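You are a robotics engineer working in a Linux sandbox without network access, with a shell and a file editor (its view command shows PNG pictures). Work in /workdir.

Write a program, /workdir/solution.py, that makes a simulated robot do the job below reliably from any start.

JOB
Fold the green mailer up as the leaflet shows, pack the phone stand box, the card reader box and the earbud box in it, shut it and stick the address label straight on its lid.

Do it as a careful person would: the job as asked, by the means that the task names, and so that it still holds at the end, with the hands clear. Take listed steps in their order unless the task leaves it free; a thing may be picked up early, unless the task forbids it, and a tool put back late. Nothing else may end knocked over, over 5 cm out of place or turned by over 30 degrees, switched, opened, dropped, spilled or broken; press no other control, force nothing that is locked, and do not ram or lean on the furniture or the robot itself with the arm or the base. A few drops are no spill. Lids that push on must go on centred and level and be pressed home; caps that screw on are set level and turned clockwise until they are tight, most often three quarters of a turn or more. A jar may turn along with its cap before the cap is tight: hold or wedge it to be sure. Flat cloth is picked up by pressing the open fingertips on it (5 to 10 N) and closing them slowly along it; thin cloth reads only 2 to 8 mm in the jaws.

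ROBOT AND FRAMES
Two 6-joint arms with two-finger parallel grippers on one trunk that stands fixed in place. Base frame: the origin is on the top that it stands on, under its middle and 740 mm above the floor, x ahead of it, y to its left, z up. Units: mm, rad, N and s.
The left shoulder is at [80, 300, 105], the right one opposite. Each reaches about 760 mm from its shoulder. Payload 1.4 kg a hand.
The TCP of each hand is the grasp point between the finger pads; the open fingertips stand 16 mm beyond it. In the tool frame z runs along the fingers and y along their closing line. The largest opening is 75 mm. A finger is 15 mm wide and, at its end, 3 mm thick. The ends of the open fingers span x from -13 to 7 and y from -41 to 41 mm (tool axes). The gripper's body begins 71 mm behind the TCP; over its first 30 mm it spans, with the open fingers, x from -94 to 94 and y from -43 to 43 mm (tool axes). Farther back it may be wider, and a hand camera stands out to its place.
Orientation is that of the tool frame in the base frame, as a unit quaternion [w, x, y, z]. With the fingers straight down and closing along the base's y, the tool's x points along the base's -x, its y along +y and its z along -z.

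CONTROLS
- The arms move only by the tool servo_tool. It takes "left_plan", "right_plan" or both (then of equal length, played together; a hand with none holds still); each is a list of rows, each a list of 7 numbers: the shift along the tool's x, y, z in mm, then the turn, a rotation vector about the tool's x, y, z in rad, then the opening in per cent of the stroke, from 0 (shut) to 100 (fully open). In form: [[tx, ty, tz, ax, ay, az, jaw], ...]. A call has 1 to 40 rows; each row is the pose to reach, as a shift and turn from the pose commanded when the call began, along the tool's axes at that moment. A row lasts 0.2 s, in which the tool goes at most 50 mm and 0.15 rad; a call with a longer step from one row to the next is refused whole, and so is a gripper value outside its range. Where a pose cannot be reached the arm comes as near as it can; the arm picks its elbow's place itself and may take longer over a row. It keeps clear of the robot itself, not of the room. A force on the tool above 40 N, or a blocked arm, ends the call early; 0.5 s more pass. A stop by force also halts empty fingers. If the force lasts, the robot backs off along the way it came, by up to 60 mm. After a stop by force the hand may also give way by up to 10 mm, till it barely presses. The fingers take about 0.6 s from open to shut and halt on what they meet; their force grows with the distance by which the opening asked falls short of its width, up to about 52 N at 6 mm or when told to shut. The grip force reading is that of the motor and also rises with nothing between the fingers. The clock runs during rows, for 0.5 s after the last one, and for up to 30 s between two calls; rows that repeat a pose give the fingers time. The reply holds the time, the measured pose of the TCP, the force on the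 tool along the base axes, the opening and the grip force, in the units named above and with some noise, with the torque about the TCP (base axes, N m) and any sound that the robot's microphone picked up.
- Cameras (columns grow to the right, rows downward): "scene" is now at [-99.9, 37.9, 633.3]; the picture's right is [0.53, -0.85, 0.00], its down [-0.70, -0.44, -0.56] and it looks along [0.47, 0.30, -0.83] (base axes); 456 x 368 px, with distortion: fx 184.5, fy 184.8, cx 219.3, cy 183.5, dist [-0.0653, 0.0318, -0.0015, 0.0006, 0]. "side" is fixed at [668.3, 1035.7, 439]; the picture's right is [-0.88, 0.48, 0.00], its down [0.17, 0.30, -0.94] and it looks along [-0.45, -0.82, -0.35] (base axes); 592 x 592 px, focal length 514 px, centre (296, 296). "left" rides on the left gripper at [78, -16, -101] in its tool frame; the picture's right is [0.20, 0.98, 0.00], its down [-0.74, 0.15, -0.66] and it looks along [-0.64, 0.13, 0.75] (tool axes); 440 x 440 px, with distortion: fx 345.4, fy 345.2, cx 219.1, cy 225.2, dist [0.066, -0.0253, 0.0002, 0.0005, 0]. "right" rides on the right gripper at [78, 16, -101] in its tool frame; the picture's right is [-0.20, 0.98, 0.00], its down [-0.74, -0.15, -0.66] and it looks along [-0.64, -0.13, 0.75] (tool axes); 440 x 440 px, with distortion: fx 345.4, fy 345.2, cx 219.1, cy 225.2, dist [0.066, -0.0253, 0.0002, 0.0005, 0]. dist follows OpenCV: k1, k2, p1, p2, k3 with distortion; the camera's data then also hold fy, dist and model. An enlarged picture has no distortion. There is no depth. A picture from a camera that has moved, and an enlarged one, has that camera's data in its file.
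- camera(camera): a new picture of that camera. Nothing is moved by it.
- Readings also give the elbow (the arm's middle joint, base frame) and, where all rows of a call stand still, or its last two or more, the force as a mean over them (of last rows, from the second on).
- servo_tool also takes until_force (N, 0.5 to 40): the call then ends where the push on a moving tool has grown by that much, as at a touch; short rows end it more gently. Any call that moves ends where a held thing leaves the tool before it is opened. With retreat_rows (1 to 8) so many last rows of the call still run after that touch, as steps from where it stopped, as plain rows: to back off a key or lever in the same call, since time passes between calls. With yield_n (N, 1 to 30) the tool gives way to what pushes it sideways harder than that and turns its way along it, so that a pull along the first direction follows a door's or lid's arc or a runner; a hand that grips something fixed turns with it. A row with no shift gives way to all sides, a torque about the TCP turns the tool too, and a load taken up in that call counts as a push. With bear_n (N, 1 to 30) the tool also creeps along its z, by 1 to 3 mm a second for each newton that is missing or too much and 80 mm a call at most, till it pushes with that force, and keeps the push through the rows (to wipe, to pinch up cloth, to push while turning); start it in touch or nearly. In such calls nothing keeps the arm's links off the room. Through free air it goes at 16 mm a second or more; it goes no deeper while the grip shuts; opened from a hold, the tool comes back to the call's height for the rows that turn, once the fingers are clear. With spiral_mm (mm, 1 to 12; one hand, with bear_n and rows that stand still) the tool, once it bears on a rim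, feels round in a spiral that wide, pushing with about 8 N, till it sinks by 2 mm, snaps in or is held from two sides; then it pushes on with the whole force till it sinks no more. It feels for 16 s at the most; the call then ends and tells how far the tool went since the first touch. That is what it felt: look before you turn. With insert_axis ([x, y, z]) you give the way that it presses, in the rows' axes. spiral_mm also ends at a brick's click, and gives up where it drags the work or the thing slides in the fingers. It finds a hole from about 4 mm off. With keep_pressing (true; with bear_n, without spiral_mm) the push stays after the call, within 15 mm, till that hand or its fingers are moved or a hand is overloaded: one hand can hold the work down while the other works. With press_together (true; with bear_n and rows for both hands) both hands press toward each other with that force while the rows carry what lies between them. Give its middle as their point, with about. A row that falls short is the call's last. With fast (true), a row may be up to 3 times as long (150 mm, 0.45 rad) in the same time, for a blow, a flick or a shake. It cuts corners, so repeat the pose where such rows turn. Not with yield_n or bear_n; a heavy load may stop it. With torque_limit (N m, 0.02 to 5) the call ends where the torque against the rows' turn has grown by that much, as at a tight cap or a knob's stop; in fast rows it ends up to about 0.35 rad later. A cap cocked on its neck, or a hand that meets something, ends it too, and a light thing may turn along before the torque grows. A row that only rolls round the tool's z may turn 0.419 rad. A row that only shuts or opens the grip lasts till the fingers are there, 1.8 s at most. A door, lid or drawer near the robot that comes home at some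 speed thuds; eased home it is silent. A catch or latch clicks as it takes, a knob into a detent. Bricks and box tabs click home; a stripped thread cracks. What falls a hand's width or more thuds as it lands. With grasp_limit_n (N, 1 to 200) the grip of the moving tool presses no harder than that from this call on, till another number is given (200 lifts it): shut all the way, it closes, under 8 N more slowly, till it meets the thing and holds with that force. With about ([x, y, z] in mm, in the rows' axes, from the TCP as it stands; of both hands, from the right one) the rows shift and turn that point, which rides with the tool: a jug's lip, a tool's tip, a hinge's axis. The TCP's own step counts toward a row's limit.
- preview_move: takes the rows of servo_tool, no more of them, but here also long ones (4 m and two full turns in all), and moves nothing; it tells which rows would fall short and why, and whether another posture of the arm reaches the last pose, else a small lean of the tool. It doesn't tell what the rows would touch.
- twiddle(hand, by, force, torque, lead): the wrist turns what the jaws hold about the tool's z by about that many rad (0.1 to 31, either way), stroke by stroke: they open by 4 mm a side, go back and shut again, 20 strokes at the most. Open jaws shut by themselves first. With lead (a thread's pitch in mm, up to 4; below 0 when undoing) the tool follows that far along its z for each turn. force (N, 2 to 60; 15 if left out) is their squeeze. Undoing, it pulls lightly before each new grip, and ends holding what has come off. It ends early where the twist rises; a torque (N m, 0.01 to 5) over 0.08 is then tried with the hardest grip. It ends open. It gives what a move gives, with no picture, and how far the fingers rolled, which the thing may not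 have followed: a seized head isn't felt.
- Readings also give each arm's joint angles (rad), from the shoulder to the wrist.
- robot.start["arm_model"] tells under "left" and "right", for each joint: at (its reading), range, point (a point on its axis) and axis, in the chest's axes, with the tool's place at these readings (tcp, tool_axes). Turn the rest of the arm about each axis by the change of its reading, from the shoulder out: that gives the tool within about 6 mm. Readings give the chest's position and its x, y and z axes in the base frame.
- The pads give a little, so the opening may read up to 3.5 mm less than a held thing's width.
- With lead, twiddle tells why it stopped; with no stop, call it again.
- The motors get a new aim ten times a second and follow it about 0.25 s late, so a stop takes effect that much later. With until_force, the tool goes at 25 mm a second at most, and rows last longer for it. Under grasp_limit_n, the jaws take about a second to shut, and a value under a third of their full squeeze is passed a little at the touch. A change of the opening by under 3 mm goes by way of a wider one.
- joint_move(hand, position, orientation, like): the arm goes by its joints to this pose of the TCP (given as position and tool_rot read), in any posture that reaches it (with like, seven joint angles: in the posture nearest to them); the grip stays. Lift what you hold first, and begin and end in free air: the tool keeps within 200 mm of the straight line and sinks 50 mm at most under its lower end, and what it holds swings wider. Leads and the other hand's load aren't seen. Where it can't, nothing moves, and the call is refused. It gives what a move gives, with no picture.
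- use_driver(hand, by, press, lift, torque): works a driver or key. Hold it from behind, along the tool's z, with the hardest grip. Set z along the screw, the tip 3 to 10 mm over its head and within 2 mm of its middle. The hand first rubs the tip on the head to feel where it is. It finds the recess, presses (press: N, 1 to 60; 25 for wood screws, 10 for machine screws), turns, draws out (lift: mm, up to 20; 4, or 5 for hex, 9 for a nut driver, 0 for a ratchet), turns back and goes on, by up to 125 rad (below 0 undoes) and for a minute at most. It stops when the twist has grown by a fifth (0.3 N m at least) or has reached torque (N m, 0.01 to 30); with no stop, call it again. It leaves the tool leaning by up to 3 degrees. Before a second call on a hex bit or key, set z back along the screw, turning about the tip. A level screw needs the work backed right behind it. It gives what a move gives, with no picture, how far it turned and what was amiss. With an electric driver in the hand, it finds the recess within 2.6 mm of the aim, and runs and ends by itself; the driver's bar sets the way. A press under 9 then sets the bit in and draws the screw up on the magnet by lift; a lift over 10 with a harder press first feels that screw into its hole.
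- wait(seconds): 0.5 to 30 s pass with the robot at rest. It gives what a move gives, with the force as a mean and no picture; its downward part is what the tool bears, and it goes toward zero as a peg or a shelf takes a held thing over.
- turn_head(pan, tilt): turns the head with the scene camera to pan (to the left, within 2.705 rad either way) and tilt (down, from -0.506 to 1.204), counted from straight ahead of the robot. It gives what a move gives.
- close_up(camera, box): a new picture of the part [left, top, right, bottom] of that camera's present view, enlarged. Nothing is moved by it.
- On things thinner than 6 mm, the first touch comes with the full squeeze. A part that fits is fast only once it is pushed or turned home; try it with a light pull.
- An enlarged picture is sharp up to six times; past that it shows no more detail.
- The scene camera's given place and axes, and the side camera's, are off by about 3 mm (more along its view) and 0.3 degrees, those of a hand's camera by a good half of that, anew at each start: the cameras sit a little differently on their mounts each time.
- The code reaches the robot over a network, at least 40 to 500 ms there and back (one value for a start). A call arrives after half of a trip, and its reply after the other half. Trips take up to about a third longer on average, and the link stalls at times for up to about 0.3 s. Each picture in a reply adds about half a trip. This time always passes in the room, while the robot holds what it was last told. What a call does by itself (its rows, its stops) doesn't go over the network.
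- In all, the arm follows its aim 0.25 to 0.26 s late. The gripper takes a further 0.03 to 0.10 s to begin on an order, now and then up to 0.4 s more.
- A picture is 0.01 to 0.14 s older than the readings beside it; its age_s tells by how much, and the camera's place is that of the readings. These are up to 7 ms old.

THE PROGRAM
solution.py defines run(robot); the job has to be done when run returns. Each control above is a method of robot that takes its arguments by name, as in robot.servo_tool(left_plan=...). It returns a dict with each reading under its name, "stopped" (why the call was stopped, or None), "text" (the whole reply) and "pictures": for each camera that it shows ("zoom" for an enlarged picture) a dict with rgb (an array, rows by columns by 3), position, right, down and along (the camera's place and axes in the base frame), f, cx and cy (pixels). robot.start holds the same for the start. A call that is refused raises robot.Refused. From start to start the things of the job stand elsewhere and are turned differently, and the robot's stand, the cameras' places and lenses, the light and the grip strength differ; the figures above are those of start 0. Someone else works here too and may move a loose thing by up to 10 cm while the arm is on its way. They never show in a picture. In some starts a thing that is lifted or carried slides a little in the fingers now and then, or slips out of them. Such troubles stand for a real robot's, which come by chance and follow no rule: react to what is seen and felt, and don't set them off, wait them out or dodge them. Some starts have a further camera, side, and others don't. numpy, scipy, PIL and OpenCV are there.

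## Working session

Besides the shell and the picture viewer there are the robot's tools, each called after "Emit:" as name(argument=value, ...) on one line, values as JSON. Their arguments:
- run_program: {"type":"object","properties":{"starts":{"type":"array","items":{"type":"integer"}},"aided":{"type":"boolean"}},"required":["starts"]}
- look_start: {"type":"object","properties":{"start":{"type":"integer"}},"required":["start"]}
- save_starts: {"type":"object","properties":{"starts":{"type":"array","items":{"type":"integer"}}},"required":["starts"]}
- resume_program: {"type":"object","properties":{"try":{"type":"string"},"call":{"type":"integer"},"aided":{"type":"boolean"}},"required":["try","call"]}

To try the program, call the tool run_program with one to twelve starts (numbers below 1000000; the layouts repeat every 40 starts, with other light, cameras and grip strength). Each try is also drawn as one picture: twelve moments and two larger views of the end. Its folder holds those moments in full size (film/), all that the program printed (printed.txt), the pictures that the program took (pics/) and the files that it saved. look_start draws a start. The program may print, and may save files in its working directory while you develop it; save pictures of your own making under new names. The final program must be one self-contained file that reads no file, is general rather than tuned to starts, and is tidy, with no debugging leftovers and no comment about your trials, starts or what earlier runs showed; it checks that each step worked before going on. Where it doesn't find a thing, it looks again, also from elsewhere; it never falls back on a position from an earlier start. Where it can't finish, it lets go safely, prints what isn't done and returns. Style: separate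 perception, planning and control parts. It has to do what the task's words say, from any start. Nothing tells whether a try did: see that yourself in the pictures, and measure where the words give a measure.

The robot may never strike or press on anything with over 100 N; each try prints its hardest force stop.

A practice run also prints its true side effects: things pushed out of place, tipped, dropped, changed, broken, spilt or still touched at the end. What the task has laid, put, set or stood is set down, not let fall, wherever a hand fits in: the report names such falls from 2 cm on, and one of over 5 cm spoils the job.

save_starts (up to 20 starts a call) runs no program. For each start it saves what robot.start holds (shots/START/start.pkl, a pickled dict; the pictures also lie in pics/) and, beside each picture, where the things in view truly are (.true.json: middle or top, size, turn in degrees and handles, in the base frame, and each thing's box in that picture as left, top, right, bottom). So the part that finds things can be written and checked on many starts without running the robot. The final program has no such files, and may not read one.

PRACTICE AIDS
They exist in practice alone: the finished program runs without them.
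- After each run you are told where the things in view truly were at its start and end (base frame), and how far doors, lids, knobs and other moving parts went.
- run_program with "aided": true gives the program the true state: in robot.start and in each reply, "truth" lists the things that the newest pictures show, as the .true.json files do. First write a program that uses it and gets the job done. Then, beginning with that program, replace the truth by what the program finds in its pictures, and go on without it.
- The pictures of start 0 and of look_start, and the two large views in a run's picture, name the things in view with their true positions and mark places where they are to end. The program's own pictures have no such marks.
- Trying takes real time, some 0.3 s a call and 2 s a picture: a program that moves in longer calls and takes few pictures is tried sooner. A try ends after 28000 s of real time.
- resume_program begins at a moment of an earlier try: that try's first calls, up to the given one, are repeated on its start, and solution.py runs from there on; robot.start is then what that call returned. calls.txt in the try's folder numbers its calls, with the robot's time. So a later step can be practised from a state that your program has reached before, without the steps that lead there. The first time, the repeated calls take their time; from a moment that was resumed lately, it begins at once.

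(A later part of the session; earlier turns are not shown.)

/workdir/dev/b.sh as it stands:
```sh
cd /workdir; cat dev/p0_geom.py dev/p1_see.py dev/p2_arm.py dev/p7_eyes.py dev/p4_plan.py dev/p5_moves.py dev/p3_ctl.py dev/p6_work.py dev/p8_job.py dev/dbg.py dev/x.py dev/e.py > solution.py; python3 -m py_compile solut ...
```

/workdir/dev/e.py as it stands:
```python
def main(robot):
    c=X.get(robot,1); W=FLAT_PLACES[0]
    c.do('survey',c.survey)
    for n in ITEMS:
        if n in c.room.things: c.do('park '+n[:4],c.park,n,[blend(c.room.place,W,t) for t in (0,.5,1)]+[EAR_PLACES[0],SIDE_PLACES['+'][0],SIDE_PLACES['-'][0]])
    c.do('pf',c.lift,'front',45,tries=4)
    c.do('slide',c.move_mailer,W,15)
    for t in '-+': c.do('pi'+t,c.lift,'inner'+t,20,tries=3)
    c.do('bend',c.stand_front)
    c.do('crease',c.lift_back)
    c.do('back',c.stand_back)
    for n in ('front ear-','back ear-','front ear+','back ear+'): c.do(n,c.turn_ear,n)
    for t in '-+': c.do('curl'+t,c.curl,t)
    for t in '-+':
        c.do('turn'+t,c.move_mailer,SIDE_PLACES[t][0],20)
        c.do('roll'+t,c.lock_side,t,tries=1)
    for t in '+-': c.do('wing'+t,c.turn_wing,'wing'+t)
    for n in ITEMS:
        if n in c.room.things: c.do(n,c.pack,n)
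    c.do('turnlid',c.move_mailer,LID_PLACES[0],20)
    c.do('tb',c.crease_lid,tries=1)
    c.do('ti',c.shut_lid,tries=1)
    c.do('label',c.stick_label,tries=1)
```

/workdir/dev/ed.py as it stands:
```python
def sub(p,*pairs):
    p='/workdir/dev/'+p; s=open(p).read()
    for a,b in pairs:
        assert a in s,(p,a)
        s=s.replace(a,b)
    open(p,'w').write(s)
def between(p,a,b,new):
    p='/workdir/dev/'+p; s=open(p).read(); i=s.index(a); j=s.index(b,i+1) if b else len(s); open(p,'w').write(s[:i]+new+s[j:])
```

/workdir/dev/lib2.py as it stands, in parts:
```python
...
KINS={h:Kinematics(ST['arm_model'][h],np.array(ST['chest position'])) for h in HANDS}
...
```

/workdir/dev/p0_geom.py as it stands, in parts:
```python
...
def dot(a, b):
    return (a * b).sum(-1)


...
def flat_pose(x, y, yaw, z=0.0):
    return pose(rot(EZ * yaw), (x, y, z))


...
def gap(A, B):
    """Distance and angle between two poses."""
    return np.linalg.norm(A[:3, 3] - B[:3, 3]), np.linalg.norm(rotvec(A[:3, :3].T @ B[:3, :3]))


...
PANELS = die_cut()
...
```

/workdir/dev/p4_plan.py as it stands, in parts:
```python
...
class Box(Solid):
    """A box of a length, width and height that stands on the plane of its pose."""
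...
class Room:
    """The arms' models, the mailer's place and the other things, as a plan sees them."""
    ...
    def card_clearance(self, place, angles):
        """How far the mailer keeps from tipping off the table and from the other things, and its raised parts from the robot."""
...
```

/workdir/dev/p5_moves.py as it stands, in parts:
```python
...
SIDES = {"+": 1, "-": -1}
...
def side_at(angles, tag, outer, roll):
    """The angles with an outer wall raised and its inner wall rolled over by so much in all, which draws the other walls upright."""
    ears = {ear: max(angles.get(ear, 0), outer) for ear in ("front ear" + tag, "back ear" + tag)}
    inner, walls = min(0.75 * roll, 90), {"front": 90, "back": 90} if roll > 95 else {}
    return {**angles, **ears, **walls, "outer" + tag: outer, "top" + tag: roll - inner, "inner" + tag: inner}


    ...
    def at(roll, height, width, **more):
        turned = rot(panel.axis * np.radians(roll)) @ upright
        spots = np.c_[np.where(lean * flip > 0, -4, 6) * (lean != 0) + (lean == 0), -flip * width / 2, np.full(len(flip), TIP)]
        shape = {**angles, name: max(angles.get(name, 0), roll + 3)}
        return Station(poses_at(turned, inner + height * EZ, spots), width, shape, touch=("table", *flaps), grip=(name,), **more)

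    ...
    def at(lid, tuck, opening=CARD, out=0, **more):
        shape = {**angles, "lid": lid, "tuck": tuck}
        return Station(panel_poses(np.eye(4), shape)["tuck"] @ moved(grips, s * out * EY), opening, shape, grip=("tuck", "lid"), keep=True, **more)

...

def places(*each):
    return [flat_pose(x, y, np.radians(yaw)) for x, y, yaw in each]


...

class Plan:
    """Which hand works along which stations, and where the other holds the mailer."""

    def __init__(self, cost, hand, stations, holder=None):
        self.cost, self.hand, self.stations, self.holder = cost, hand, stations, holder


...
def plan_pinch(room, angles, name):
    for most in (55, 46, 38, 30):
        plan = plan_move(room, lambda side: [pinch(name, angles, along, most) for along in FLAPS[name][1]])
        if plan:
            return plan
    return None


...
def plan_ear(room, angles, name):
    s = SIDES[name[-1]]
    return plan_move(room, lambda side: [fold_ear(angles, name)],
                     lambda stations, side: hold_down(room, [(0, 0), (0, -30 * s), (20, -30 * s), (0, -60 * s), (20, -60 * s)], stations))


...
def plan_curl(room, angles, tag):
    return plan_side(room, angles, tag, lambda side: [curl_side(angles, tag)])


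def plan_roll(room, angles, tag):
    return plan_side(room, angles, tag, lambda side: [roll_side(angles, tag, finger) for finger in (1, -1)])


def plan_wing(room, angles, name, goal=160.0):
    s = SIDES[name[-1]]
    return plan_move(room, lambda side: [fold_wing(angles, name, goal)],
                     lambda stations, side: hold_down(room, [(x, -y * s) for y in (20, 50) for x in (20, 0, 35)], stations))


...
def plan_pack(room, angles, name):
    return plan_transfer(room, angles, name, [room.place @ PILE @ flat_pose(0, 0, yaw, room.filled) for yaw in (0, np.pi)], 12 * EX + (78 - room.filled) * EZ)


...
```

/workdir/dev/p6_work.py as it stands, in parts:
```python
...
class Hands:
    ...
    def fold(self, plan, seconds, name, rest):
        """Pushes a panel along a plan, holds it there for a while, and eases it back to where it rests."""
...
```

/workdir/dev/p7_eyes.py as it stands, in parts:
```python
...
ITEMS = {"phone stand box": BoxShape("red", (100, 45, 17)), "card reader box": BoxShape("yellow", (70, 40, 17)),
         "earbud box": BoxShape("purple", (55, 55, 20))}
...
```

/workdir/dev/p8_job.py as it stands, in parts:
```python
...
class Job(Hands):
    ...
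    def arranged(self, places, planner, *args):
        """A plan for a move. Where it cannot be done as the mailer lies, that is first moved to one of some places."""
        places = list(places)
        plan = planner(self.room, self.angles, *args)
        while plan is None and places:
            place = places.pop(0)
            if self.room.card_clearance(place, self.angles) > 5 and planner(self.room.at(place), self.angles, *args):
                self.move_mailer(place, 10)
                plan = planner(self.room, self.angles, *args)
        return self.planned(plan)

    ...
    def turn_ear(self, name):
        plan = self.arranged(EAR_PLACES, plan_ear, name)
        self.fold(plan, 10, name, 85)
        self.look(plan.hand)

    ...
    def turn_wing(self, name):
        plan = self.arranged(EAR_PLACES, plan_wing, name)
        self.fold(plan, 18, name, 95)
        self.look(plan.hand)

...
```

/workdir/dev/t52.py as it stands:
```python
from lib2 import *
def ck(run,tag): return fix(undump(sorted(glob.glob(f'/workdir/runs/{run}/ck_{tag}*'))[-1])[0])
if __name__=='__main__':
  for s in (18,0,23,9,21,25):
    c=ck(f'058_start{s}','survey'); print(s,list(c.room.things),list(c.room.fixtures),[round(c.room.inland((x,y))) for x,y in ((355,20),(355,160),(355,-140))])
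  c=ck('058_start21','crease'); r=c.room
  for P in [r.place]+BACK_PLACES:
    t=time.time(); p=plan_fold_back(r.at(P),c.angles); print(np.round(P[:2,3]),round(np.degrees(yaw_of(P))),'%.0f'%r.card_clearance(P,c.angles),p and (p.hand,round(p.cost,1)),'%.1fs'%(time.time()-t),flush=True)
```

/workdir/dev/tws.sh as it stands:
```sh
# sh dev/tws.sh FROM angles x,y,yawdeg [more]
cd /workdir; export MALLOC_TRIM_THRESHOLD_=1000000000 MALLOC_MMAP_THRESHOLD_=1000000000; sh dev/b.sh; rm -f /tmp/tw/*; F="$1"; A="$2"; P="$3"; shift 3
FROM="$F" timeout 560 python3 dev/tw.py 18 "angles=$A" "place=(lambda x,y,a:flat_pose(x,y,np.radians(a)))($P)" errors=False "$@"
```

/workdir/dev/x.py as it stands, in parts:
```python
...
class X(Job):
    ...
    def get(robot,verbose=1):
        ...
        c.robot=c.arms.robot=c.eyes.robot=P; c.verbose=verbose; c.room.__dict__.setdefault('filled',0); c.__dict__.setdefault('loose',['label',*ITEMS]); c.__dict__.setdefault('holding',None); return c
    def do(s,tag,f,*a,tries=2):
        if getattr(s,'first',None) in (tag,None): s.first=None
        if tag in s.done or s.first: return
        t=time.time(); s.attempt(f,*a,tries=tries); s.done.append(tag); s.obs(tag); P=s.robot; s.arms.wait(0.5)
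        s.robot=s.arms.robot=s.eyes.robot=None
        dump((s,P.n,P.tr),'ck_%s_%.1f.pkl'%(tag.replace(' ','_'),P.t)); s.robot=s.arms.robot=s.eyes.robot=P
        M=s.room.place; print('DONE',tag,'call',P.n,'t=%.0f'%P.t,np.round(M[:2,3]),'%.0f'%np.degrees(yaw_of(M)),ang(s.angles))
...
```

```bash
cd /workdir/dev; cat > t57.py <<'E'
# t57.py op "(yaws)" : feasibility map
from t52 import *
r0=Room(KINS,np.eye(4),{}); r0.table=np.float32([(-400,-900),(408,-900),(408,900),(-400,900)])
a0={'front':90,'front ear+':-25,'front ear-':-25,'inner+':22,'inner-':22}
a1={**a0,'back':84,'back ear+':-7,'back ear-':-7}
a2={**a1,'front':80,'back':78,**{n:78 for n in PANELS if 'ear' in n}}
a3={**a2,'outer+':46,'outer-':46}
a4=side_at(side_at(a3,'+',90,180),'-',90,180)
a5={**a4,'wing+':95,'wing-':95}
def pk(r,n,f,src):
    r=copy.copy(r); r.things={n:Box(flat_pose(*src,0.3),ITEMS[n].size)}; r.filled=f; return plan_pack(r,a5,n)
OPS={'back':({**a0,'back':42},plan_fold_back),'fe':(a1,lambda r,a:plan_ear(r,a,'front ear-')),'be':({**a1,'front ear-':78},lambda r,a:plan_ear(r,a,'back ear-')),
 'curl':(a2,lambda r,a:plan_curl(r,a,'-')),'roll':(a3,lambda r,a:plan_roll(r,a,'-')),'wing':({**a4,'wing+':95},lambda r,a:plan_wing(r,a,'wing-')),
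 'pack':(a5,lambda r,a:pk(r,'phone stand box',0,(280,470))),'pack3':(a5,lambda r,a:pk(r,'earbud box',34,(280,470))),'tb':(a5,plan_bend_tuck),'ti':({**a5,'lid':24,'tuck':50},plan_tuck_in),
 'pi':({'front':60},lambda r,a:plan_pinch(r,a,'inner-')),'bend':({'front':60,'inner+':22,'inner-':22},plan_bend_front),'crease':(a0,plan_crease_back)}
if __name__=='__main__':
 XS=eval(os.environ.get('XS','(260,300,340)')); YS=eval(os.environ.get('YS','(-120,-60,0,60,120)'))
 for op in sys.argv[1].split(','):
  A,f=OPS[op]; print(op,XS,YS)
  for yaw in eval(sys.argv[2]):
    o=''
    for x in XS:
      for y in YS:
        P=flat_pose(x,y,np.radians(yaw)); r=r0.at(P); r.filled=54*(op in('tb','ti'))
        if r.card_clearance(P,A)<3: o+='  xx '; continue
        p=f(r,A); o+=' %s%.1f'%(p.hand[0],p.cost) if p else '  -- '
      o+='|'
    if re.search('[lr]',o): print('%4d'%yaw,o,flush=True)
E
export MALLOC_TRIM_THRESHOLD_=1000000000 MALLOC_MMAP_THRESHOLD_=1000000000; (timeout 560 python3 t57.py wing,tb "range(-180,180,30)" > /tmp/a.txt &  timeout 560 python3 t57.py pack,pack3,ti "range(-180,180,30)" >/tmp/b.txt; wait); cat /tmp/a.txt /tmp/b.txt
```

```text
wing (260, 300, 340) (-120, -60, 0, 60, 120)
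-180   --   --  l1.9 l1.8 l1.9|  --   --   --  l1.8 l2.0|  --   --   --  l1.9 l2.1|
 -60   --  r2.6 l2.8  --   -- |  --  r3.1 l2.9 l2.3 l2.3|  --   --   --   --   -- |
 -30  r3.7 r2.1 r1.9 r1.9 r2.0| r2.7 r1.9 r1.8 r1.8 r1.8|  --  r1.9 r1.7 r1.8 r1.9|
   0  r2.1 r1.7 r1.5 r1.5 r1.5| r1.7 r1.5 r1.5 r1.5 r1.5| r1.6 r1.5 r1.5 r1.5 r1.5|
  30  r2.2 r1.7 r1.5 r1.5 r1.5| r2.1 r2.1 r1.6 r1.6 r1.5| r2.2 r1.8 r1.7 r1.6 r1.6|
  60   --   --   --   --  r2.1|  --   --   --   --   -- |  --   --   --   --   -- |
 150  l2.0 l1.4  --   --   -- | l1.7 l1.6  --   --   -- |  --   --   --   --   -- |
tb (260, 300, 340) (-120, -60, 0, 60, 120)
-150   --   --   --   --   -- | l0.4  --   --   --   -- | l0.4  --   --   --   -- |
-120   --   --   --   --   -- |  --   --   --   --   -- | l0.3 l0.3 l0.4  --   -- |
 -30   --   --   --   --   -- |  --   --   --   --  r0.4|  --  r0.6 r0.5 r0.4 r0.3|
   0  l0.3 l0.3  --  r0.3 r0.3| l0.3  --   --  r0.3 r0.3| l0.3  --   --   --  r0.3|
  30   --   --   --   --   -- | l0.4  --   --   --   -- | l0.3 l0.4 l0.5 l0.6  -- |
 120   --   --   --   --   -- |  --   --   --   --   -- |  --   --  r0.4 r0.3 r0.3|
 150   --   --   --   --   -- |  --   --   --   --  r0.4|  --   --   --   --  r0.4|
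pack (260, 300, 340) (-120, -60, 0, 60, 120)
-150  l0.5 l0.4 l0.4 l0.4 l0.6| l0.5 l0.4 l0.4 l0.5  -- |  --  l0.4 l0.5 l0.8  -- |
-120  l0.5 l0.4 l0.4 l0.4 l0.5| l0.8 l0.5 l0.4 l0.4 l0.4|  --  l0.5 l0.4 l0.4 l0.4|
 -90   --  l0.5 l0.5 l0.4 l0.4|  --  l0.5 l0.5 l0.4 l0.4|  --  l0.5 l0.5 l0.4 l0.4|
 -60   --  l0.8 l0.5 l0.5 l0.5|  --   --  l0.5 l0.5 l0.5|  --   --  l0.5 l0.5 l0.5|
 -30   --   --   --  l0.8 l0.5|  --   --   --  l0.6 l0.5|  --   --   --  l0.6 l0.5|
pack3 (260, 300, 340) (-120, -60, 0, 60, 120)
-180  l0.3 l0.3 l0.3 l0.3 l0.3| l0.3 l0.3 l0.3 l0.3 l0.3| l0.3 l0.3 l0.3 l0.3 l0.3|
-150  l0.3 l0.3 l0.3 l0.3 l0.3| l0.4 l0.3 l0.3 l0.3 l0.3| l0.4 l0.3 l0.3 l0.3 l0.3|
-120  l0.4 l0.3 l0.3 l0.3 l0.3| l0.4 l0.3 l0.3 l0.3 l0.3| l0.5 l0.3 l0.3 l0.3 l0.3|
 -90  l0.5 l0.4 l0.3 l0.3 l0.3| l0.7 l0.4 l0.3 l0.3 l0.3| l0.8 l0.4 l0.3 l0.3 l0.3|
 -60   --  l0.7 l0.4 l0.4 l0.3|  --   --  l0.4 l0.4 l0.3|  --   --  l0.4 l0.4 l0.3|
 -30   --   --   --  l0.7 l0.4|  --   --   --  l0.5 l0.4|  --   --   --  l0.5 l0.4|
  30   --  l0.6 l0.5 l0.6 l0.9|  --   --  l1.1 l1.0 l1.0|  --   --   --   --   -- |
  60  l0.3 l0.3 l0.3 l0.3 l0.3| l0.3 l0.3 l0.3 l0.3 l0.3| l0.4 l0.3 l0.3 l0.3 l0.4|
  90  l0.3 l0.3 l0.3 l0.3 l0.3| l0.3 l0.3 l0.3 l0.3 l0.3| l0.3 l0.3 l0.3 l0.3 l0.3|
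 120  l0.3 l0.3 l0.3 l0.3 l0.6| l0.3 l0.3 l0.3 l0.3 l0.3| l0.3 l0.3 l0.3 l0.3 l0.3|
 150  l0.3 l0.3 l0.3 l0.3 l0.5| l0.3 l0.3 l0.3 l0.3 l0.3| l0.3 l0.3 l0.3 l0.3 l0.3|
ti (260, 300, 340) (-120, -60, 0, 60, 120)
-180  l0.3 r0.3 l0.3 l0.3 r0.3| r0.3 r0.3 r0.3 l0.3 l0.3| r0.4 r0.3 l0.3 l0.3 l0.4|
-150  l0.3 l0.2 l0.2 l0.2 l0.3| l0.3 l0.3 l0.2 l0.2 l0.2| l0.4 l0.3 l0.3 l0.2 l0.2|
-120  l0.4 l0.3 l0.3 l0.2 l0.2| l0.4 l0.3 l0.3 l0.2 l0.2| l0.4 l0.3 l0.3 l0.2 l0.2|
 -90  r0.3 r0.3 r0.4 r0.5 l0.4| r0.3 r0.3 r0.4 r0.5 l0.4| r0.3 r0.3 r0.4 l0.4 l0.3|
 -60  r0.3 r0.2 r0.3 r0.3 r0.4| r0.2 r0.2 r0.3 r0.3 r0.4| r0.2 r0.2 r0.3 r0.3 r0.4|
 -30  r0.2 r0.2 r0.2 r0.2 r0.3| r0.3 r0.2 r0.2 r0.3 r0.3| r0.3 r0.3 r0.3 r0.3 r0.4|
   0  l0.4 l0.3 r0.3 r0.3 r0.4| l0.4 l0.4 r0.4 r0.4 r0.4| l0.6 l0.5 r0.5 r0.5 r0.6|
  30  l0.3 l0.2 l0.2 l0.2 l0.2| l0.3 l0.3 l0.2 l0.2 l0.3| l0.4 l0.3 l0.3 l0.3 l0.3|
  60  l0.4 l0.3 l0.3 l0.2 l0.3| l0.4 l0.3 l0.3 l0.2 l0.2| l0.4 l0.3 l0.3 l0.2 l0.2|
  90  r0.4 l0.5 l0.4 l0.3 l0.3| r0.4 l0.5 l0.4 l0.3 l0.3| r0.3 r0.4 l0.4 l0.3 l0.3|
 120  r0.2 r0.2 r0.3 r0.3 r0.4| r0.2 r0.2 r0.3 r0.3 r0.4| r0.2 r0.2 r0.3 r0.3 r0.4|
 150  r0.3 r0.2 r0.2 r0.2 r0.3| r0.2 r0.2 r0.2 r0.3 r0.3| r0.2 r0.2 r0.3 r0.3 r0.4|
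```

```bash
cd /workdir/dev; cat > ed1.py <<'E'
from ed import *
between('p5_moves.py','def places(*each)','class Plan:','''def places(*each, sides=(1,)):
    return [flat_pose(x, y * side, np.radians(yaw) * side) for x, y, yaw in each for side in sides]


# Places for the mailer at which the arms' joints allow a move; some come with their mirror images.
BOTH = (1, -1)
FLAT_PLACES = places((355, 20, -20), (345, 35, -25), (320, 20, -20), (355, 80, -20), sides=BOTH) + places((310, 0, 0))
BACK_PLACES = places((365, -80, -20), (345, -110, -25), (335, -60, -80), (320, -80, -90), (365, -90, 0), sides=BOTH)
EAR_PLACES = places((310, 0, 0), (335, 0, 0)) + places((320, 20, -20), sides=BOTH)
SIDE_PLACES = {tag: places((280, 0, 140), (300, -50, 137), (300, 70, 152), (260, -40, 135), sides=[-s]) for tag, s in SIDES.items()}
WING_PLACES = {tag: places((300, 0, 0), (300, 70, 0), (290, 90, 180), (280, -95, 150), (290, 60, -30), sides=[-s]) for tag, s in SIDES.items()}
PACK_PLACES = places((280, 0, -140), (290, 50, -100), (300, 90, -50), sides=BOTH)
LID_PLACES = places((345, -60, 30), (290, -110, 0), (345, -60, -122), (325, -125, -148), sides=BOTH)


''')
sub('p8_job.py',
("        places = list(places)\n","        places = sorted(places, key=lambda place: np.dot(gap(self.room.place, place), (1, 150)))\n"),
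("self.arranged(EAR_PLACES, plan_wing, name)","self.arranged(WING_PLACES[name[-1]], plan_wing, name)"),
("self.fold(plan, 10, name, 85)","self.fold(plan, 10, name, 75)"))
sub('e.py',("        c.do('turn'+t,c.move_mailer,SIDE_PLACES[t][0],20)\n",""),("    c.do('turnlid',c.move_mailer,LID_PLACES[0],20)\n",""),("tries=1)\n    for t in '+-'","tries=2)\n    for t in '+-'"))
sub('x.py',("def do(s,tag,f,*a,tries=2)","def do(s,tag,f,*a,tries=4)"))
E
python3 ed1.py; cd ..; (sh dev/tws.sh curl- "{'front':80,'back':78,'front ear+':78,'front ear-':78,'back ear+':78,'back ear-':78,'inner+':22,'inner-':22}" 310,0,0 items=False > /tmp/tw.out 2>&1 &) ; cat dev/p1_see.py
```

```text
# ----------------------------------------------------------------------------
# Perception, part 1: pictures, and fitting shapes to them
# ----------------------------------------------------------------------------

FAN = np.array([np.cos(np.arange(16) * np.pi / 8), np.sin(np.arange(16) * np.pi / 8)], np.float32)
# How far a pixel's shares of red, green and blue lean to a colour: about 0.2 on a thing of it, 0 on wood, grey and white.
COLOURS = {
    "green": lambda r, g, b: np.minimum(g - r, 2.2 * (g - b)),
    "red": lambda r, g, b: 0.8 * (r - np.maximum(g, b) - 0.07),
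    "yellow": lambda r, g, b: 1.2 * np.minimum(g - b - 0.13, 4 * (r - g + 0.04)),
    "purple": lambda r, g, b: np.minimum(b - g, 2.5 * (r - g + 0.01)),
}


class View:
    """A picture with its camera."""

    def __init__(self, picture):
        self.rgb = picture["rgb"]
        R = np.column_stack([picture[k] for k in ("right", "down", "along")])
        self.pose = pose(Rotation.from_matrix(R).as_matrix(), picture["position"])
        self.f = np.array([picture["f"], picture.get("fy", picture["f"])])
        self.centre = np.array([picture["cx"], picture["cy"]]) - 0.5
        self.dist = np.array(picture.get("dist", [0.0] * 5), float)
        self.size = np.array(self.rgb.shape[1::-1])
        self.blocked = np.zeros(self.rgb.shape[:2], np.uint8)
        self.smooth = cv2.GaussianBlur(self.rgb.astype(np.float32), (0, 0), 0.8)
        self.light = self.smooth.sum(2) + 20
        self.shares = self.smooth / self.light[..., None]
        self.known = {}

    def colour(self, name):
        """How far each pixel leans to one of the colours, or to white."""
        if name not in self.known:
            blue = self.smooth[..., 2]
            lean = COLOURS[name](*cv2.split(self.shares)) if name in COLOURS else 0.7 * (blue / np.percentile(blue, 99.7) - 0.68)
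            self.known[name] = np.clip(lean, -0.02, 0.3)
        return self.known[name]

    def block(self, points, camera=None, margin=0):
        """Marks what lies behind the convex body with these corners as not to be trusted."""
        uv = self.project(points.reshape(-1, 3), camera)
        if (uv[:, 0] > -1e4).any():
            hull = cv2.convexHull(np.clip(uv[uv[:, 0] > -1e4], -3000, 3000).astype(np.int32))
            cv2.fillConvexPoly(self.blocked, hull, 1)
            cv2.polylines(self.blocked, [hull], True, 1, 1 + 2 * margin)

    def block_balls(self, balls):
        """The same for rows of centre and radius."""
        ring = np.c_[FAN.T[::2], np.zeros(8)]
        for ball in balls[apply(inv(self.pose), balls[:, :3])[:, 2] > balls[:, 3] + 5]:
            self.block(ball[:3] + 1.1 * ball[3] * ring @ axes(ball[:3] - self.pose[:3, 3], x=self.pose[:3, 0] + 0.01).T)

    def block_hand(self, T, opening, doubt):
        """The same for a gripper whose pose is known to some mm."""
        margin = int(self.f[0] * doubt / np.linalg.norm(T[:3, 3] - self.pose[:3, 3]))
        for side in (1, -1):
            finger = apply(T, finger_points(opening, side))
            for i in range(len(finger) - 1):
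                self.block(finger[i:i + 2], margin=margin)
        self.block(apply(T, [(x, y, z) for x in (-90, 10) for y in (-60, 60) for z in (-66, -90)]), margin=margin // 2)

    def project(self, points, camera=None):
        """Pixels of points; far outside the picture for those behind the camera."""
        q = apply(inv(self.pose if camera is None else camera), points)
        depth = np.maximum(q[..., 2], 1.0)
        x, y = q[..., 0] / depth, q[..., 1] / depth
        k1, k2, p1, p2, _ = self.dist
        r = np.minimum(x * x + y * y, 2.5)
        gain = 1 + k1 * r + k2 * r * r
        uv = np.stack([x * gain + 2 * p1 * x * y + p2 * (r + 2 * x * x),
                       y * gain + p1 * (r + 2 * y * y) + 2 * p2 * x * y], -1) * self.f + self.centre
        return np.where(q[..., 2:] > 1, uv, -1e4)

    def rays(self, uv):
        """The lines of sight of some pixels in the camera's axes, each one unit deep."""
        K = np.array([[self.f[0], 0, self.centre[0]], [0, self.f[1], self.centre[1]], [0, 0, 1]])
        xy = cv2.undistortPoints(np.asarray(uv, float).reshape(-1, 1, 2), K, self.dist)[:, 0]
        return np.c_[xy, np.ones(len(xy))]

    def ground(self, uv, height):
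        """Where the lines of sight of some pixels meet a level plane."""
        rays, eye = self.rays(uv) @ self.pose[:3, :3].T, self.pose[:3, 3]
        return eye + rays * ((height - eye[2]) / np.minimum(rays[:, 2], -1e-3))[:, None]

    def shows(self, uv, margin=2):
        return ((uv >= margin) & (uv < self.size - 1 - margin)).all(-1)

    def sample(self, image, uv):
        uv = uv.astype(np.float32)
        return cv2.remap(image, uv[..., 0], uv[..., 1], cv2.INTER_LINEAR, borderMode=cv2.BORDER_REPLICATE)

    def clear(self, uv):
        """Which pixels of a table of them lie in the picture and are not blocked."""
        return self.shows(uv, 1) & (self.sample(self.blocked, uv) == 0)


def along_outline(cuts, step=5.0):
    """Points along some straight edges, and the edges' directions."""
    points, directions = [], []
    for a, b in cuts:
        count = max(1, int(np.linalg.norm(b - a) / step))
        points += [a + (b - a) * (i + 0.5) / count for i in range(count)]
        directions += [unit(b - a)] * count
    return np.array(points), np.array(directions)


def cut_samples():
    """Points along the blank's cut edges: panel names, flat places, outward normals."""
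    names, places, normals = [], [], []
    for name, panel in PANELS.items():
        if panel.cuts:
            points, along = along_outline(panel.cuts)
            normal = along[:, ::-1] * [-1, 1]
            probe = points + 0.5 * normal
            inward = inside(panel.outline, probe) & ~np.any([inside(slot, probe) for slot in SLOTS], 0)
            names += [name] * len(points)
            places += list(points)
            normals += list(np.where(inward[:, None], -normal, normal))
    return np.array(names), np.c_[places, np.zeros(len(names))], np.c_[normals, np.zeros(len(names))]


def place_samples(poses, names, flat):
    points = np.empty_like(flat)
    for name in set(names):
        mine = names == name
        points[mine] = apply(poses[name], flat[mine])
    return points


class CardShape:
    """How the mailer looks. Its values are x, y, yaw and the creases' angles in degrees."""

    colour = "green"
    creases = [name for name in PANELS if name != "floor"]
    names, places, normals = cut_samples()
    extents = {name: (panel.outline @ FAN).max(0).astype(np.float32) for name, panel in PANELS.items()}

    def poses(self, values):
        return panel_poses(flat_pose(*values[:3]), dict(zip(self.creases, values[3:])))

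    def hides(self, poses, eye, points, owners):
        """Which points are hidden from the eye by a panel other than their own."""
        hidden = np.zeros(len(points), bool)
        for name, T in poses.items():
            back = inv(T)
            e, p = apply(back, eye) - EZ * CARD / 2, apply(back, points) - EZ * CARD / 2
            crossing = np.flatnonzero((e[2] * p[:, 2] < 0) & (np.abs(p[:, 2]) > 0.5) & (owners != name))
            if len(crossing):
                t = (e[2] / (e[2] - p[crossing, 2]))[:, None]
                hidden[crossing] |= inside(PANELS[name].outline, (e + t * (p[crossing] - e))[:, :2])
        return hidden

    def edges(self, poses, eye):
        """The points of edges that an eye sees: their part, their place in it, the way along and the way out."""
        flat, facing = self.places.copy(), np.empty(len(self.places))
        for name, T in poses.items():
            mine = self.names == name
            to_eye = apply(inv(T), eye) - flat[mine] - EZ * CARD / 2
            facing[mine] = to_eye[:, 2] / np.linalg.norm(to_eye, axis=1)
        flat[:, 2] = np.where(facing > 0, CARD, 0.0)
        keep = (np.abs(facing) > 0.12) & ~self.hides(poses, eye, place_samples(poses, self.names, flat), self.names)
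        return self.names[keep], flat[keep], np.cross(self.normals[keep], EZ), self.normals[keep]

    def cover(self, poses, camera, rays, cell):
        """What share of each line of sight's cell, so many rad wide, the shape fills."""
        total = np.zeros(len(rays), np.float32)
        for name, T in poses.items():
            M = (inv(T) @ camera).astype(np.float32)
            way = rays @ M[:3, :3].T
            depth = (CARD / 2 - M[2, 3]) / (way[:, 2] + 1e-6)
            out = ((M[:2, 3] + depth[:, None] * way[:, :2]) @ FAN - self.extents[name]).max(1)
            total += np.clip(0.5 - out / (np.abs(depth) * cell), 0, 1) * (depth > 0)
        return np.minimum(total, 1)


class BoxShape:
    """How a box of one colour looks. Its values are x, y and yaw."""

    def __init__(self, colour, size, foot=0.0):
        self.colour, self.size, self.foot = colour, np.array(size, float), foot
        self.corners = np.array([(x, y, z) for x in (-0.5, 0.5) for y in (-0.5, 0.5) for z in (0, 1)]) * self.size

    def poses(self, values):
        return {"box": flat_pose(*values, self.foot)}

    def edges(self, poses, eye):
        middle, cuts = self.corners.mean(0), []
        seen = apply(inv(poses["box"]), eye) - middle
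        for a in self.corners:
            for axis in np.flatnonzero(a < middle):
                faces = [np.sign(a[k] - middle[k]) * seen[k] > self.size[k] / 2 for k in range(3) if k != axis]
                if faces[0] != faces[1]:
                    cuts.append((a, a + np.eye(3)[axis] * self.size))
        points, along = along_outline(cuts, 3.0)
        return np.full(len(points), "box"), points, along, (points - middle) / self.size.max()

    def cover(self, poses, camera, rays, cell):
        corners = apply(inv(camera) @ poses["box"], self.corners)
        hull = cv2.convexHull((corners[:, :2] / np.maximum(corners[:, 2:], 1)).astype(np.float32))[:, 0]
        normals = (np.roll(hull, -1, 0) - hull)[:, ::-1] * [1, -1]
        normals /= np.linalg.norm(normals, axis=1)[:, None] + 1e-9
        return np.clip(0.5 - (rays[:, :2] @ normals.T - dot(hull, normals)).max(1) / cell, 0, 1).astype(np.float32)


CARD_SHAPE = CardShape()


def match_edges(view, camera, shape, poses, reach):
    """Pairs a shape's visible edges with steps out of its colour up to `reach` mm away in the picture.

    Gives, for each point looked for: its part and place there, whether it was found, the pixel, its normal and mm per pixel."""
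    names, flat, along, outward = shape.edges(poses, camera[:3, 3])
    uv = view.project(place_samples(poses, names, flat), camera)
    keep = view.shows(uv, 4) & view.clear(uv[None])[0] if len(uv) else np.zeros(0, bool)
    names, flat, uv = names[keep], flat[keep], uv[keep]
    if not len(names):
        return names, flat, keep[keep], uv, uv, np.zeros(0)
    along, outward = (view.project(place_samples(poses, names, flat + d[keep]), camera) - uv for d in (along, outward))
    normal = along[:, ::-1] * [1, -1] / np.linalg.norm(along, axis=1)[:, None]
    normal *= np.sign(dot(normal, outward))[:, None]
    scale = np.linalg.norm(place_samples(poses, names, flat) - camera[:3, 3], axis=1) / view.f[0]
    span = np.maximum(reach / scale, 3.0)
    steps = np.arange(-np.ceil(span.max()) - 3, np.ceil(span.max()) + 4)
    line = uv[:, None] + steps[None, :, None] * normal[:, None]
    colour, light = view.sample(view.colour(shape.colour), line), view.sample(view.light, line)
    if shape.colour in COLOURS:
        colour = colour * np.minimum(light / cv2.dilate(light * (colour > 0.06), np.ones((1, 9))).clip(60), 1)
    drop = np.where((colour[:, :-2] > 0.06) & view.clear(line[:, 1:-1]), colour[:, :-2] - colour[:, 2:], 0)
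    offsets = steps[1:-1]
    score = drop * np.clip(1.3 - (offsets / span[:, None]) ** 2, 0, 1) * (np.abs(offsets) <= span[:, None])
    rows, best = np.arange(len(names)), np.clip(score.argmax(1), 1, len(offsets) - 2)
    a, b, c = (drop[rows, best + k] for k in (-1, 0, 1))
    offset = offsets[best] + np.clip(0.5 * (c - a) / np.maximum(2 * b - a - c, 1e-6), -1, 1)
    return names, flat, score[rows, best] > 0.03, uv + offset[:, None] * normal, normal, scale


def fit_edges(view, shape, model, z, reaches):
    """Fits numbers z, each of spread 1 about zero, to a shape's edges; model(z) gives the camera and the shape's poses.

    Returns z, its covariance, the parts of the points looked for and which of them were met."""
    for reach in reaches:
        camera, poses = model(z)
        names, flat, found, uv, normal, scale = match_edges(view, camera, shape, poses, reach)
        if found.sum() < 8:
            return z, np.eye(len(z)), names, found & False

        def misses(z):
            camera, poses = model(z)
            return dot(view.project(place_samples(poses, names, flat), camera) - uv, normal) * scale

        start = misses(z)
        J = np.column_stack([(misses(z + d) - start) / 0.01 for d in np.eye(len(z)) * 0.01])
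        step = np.zeros(len(z))
        for width in (reach, reach / 2, reach / 4, reach / 4):
            weight = found / (1 + ((start + J @ step) / width) ** 2) ** 2 / 4
            H = J.T @ (J * weight[:, None]) + np.eye(len(z))
            step = -np.linalg.solve(H, J.T @ (weight * start) + z)
        z = z + step
    return z, np.linalg.inv(H), names, found & (np.abs(start + J @ step) < np.maximum(1.0, scale))


class Patches:
    """A picture boiled down to cells that tell how much of a colour they hold."""

    def __init__(self, view, colour, cells=56):
        self.shape = (cells, cells)
        uv = (np.stack(np.meshgrid(*[np.arange(cells)] * 2), -1) + 0.5) * view.size / cells - 0.5
        self.rays, self.cell = view.rays(uv).astype(np.float32), view.size[0] / cells / view.f[0]
        self.seen = cv2.resize(np.clip(view.colour(colour) / 0.04 - 0.75, 0, 1), self.shape, interpolation=cv2.INTER_AREA)
        self.clear = cv2.resize(view.blocked.astype(np.float32), self.shape, interpolation=cv2.INTER_AREA) < 0.1

    def misses(self, shape, camera, poses, blur=0.0):
        miss = (shape.cover(poses, camera, self.rays, self.cell).reshape(self.shape) - self.seen) * self.clear
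        return (cv2.GaussianBlur(miss, (0, 0), blur) if blur else miss).ravel()


def fit_outline(view, shape, model, z, free):
    """Brings the first few of the numbers z roughly into place, by the patch of colour that the shape makes."""
    patches = Patches(view, shape.colour)
    for blur in (6, 6, 6, 4, 4, 2.5, 2.5, 1.5, 1.5, 1):
        start = patches.misses(shape, *model(z), blur)
        J = np.column_stack([(patches.misses(shape, *model(z + d), blur) - start) / 0.03 for d in np.eye(len(z))[:free] * 0.03])
        step = -np.linalg.solve(4 * J.T @ J + np.eye(free), 4 * J.T @ start + z[:free])
        z = z + np.r_[step / max(1, np.linalg.norm(step)), np.zeros(len(z) - free)]
    return z
```

```bash
cd /workdir; cat /tmp/tw.out | tail -20; grep -v '^  [^ ]' /tmp/tw/log.txt | grep -v '^   \[' | grep -v '^PLAN' | grep -v '^    [a-z^]' | tail -60; wc -l dev/p*.py dev/e.py dev/x.py
```

```text
Trouble('no way to do it was found')
sim 138s real 28s calls 66 peak 29N hits {}
DONE curl- call 21 t=28 [310.   1.] 0 front=83 back=79 fe+=78 be+=78 inner+=22 fe-=83 be-=83 outer-=36 top-=5 inner-=28
DONE curl+ call 43 t=66 [310.   0.] -0 front=82 back=77 fe+=78 be+=78 top+=3 inner+=31 fe-=83 be-=83 outer-=23 top-=4 inner-=28
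DONE roll- call 83 t=133 [280.  -2.] 140 front=87 back=87 fe+=78 be+=78 top+=2 inner+=31 fe-=90 be-=90 outer-=90 top-=80 inner-=100
lock_side: no way to do it was found
lock_side: no way to do it was found
Traceback (most recent call last):
solution.Trouble: no way to do it was found
   163 dev/p0_geom.py
   288 dev/p1_see.py
   173 dev/p1_v1.py
   136 dev/p2_arm.py
    86 dev/p2_old.py
   189 dev/p3_ctl.py
   394 dev/p4_plan.py
   520 dev/p5_moves.py
   252 dev/p5_old.py
   286 dev/p5_v2.py
   198 dev/p6_v2.py
   411 dev/p6_work.py
   330 dev/p7_eyes.py
   182 dev/p8_job.py
    21 dev/e.py
   104 dev/x.py
  3733 total
```

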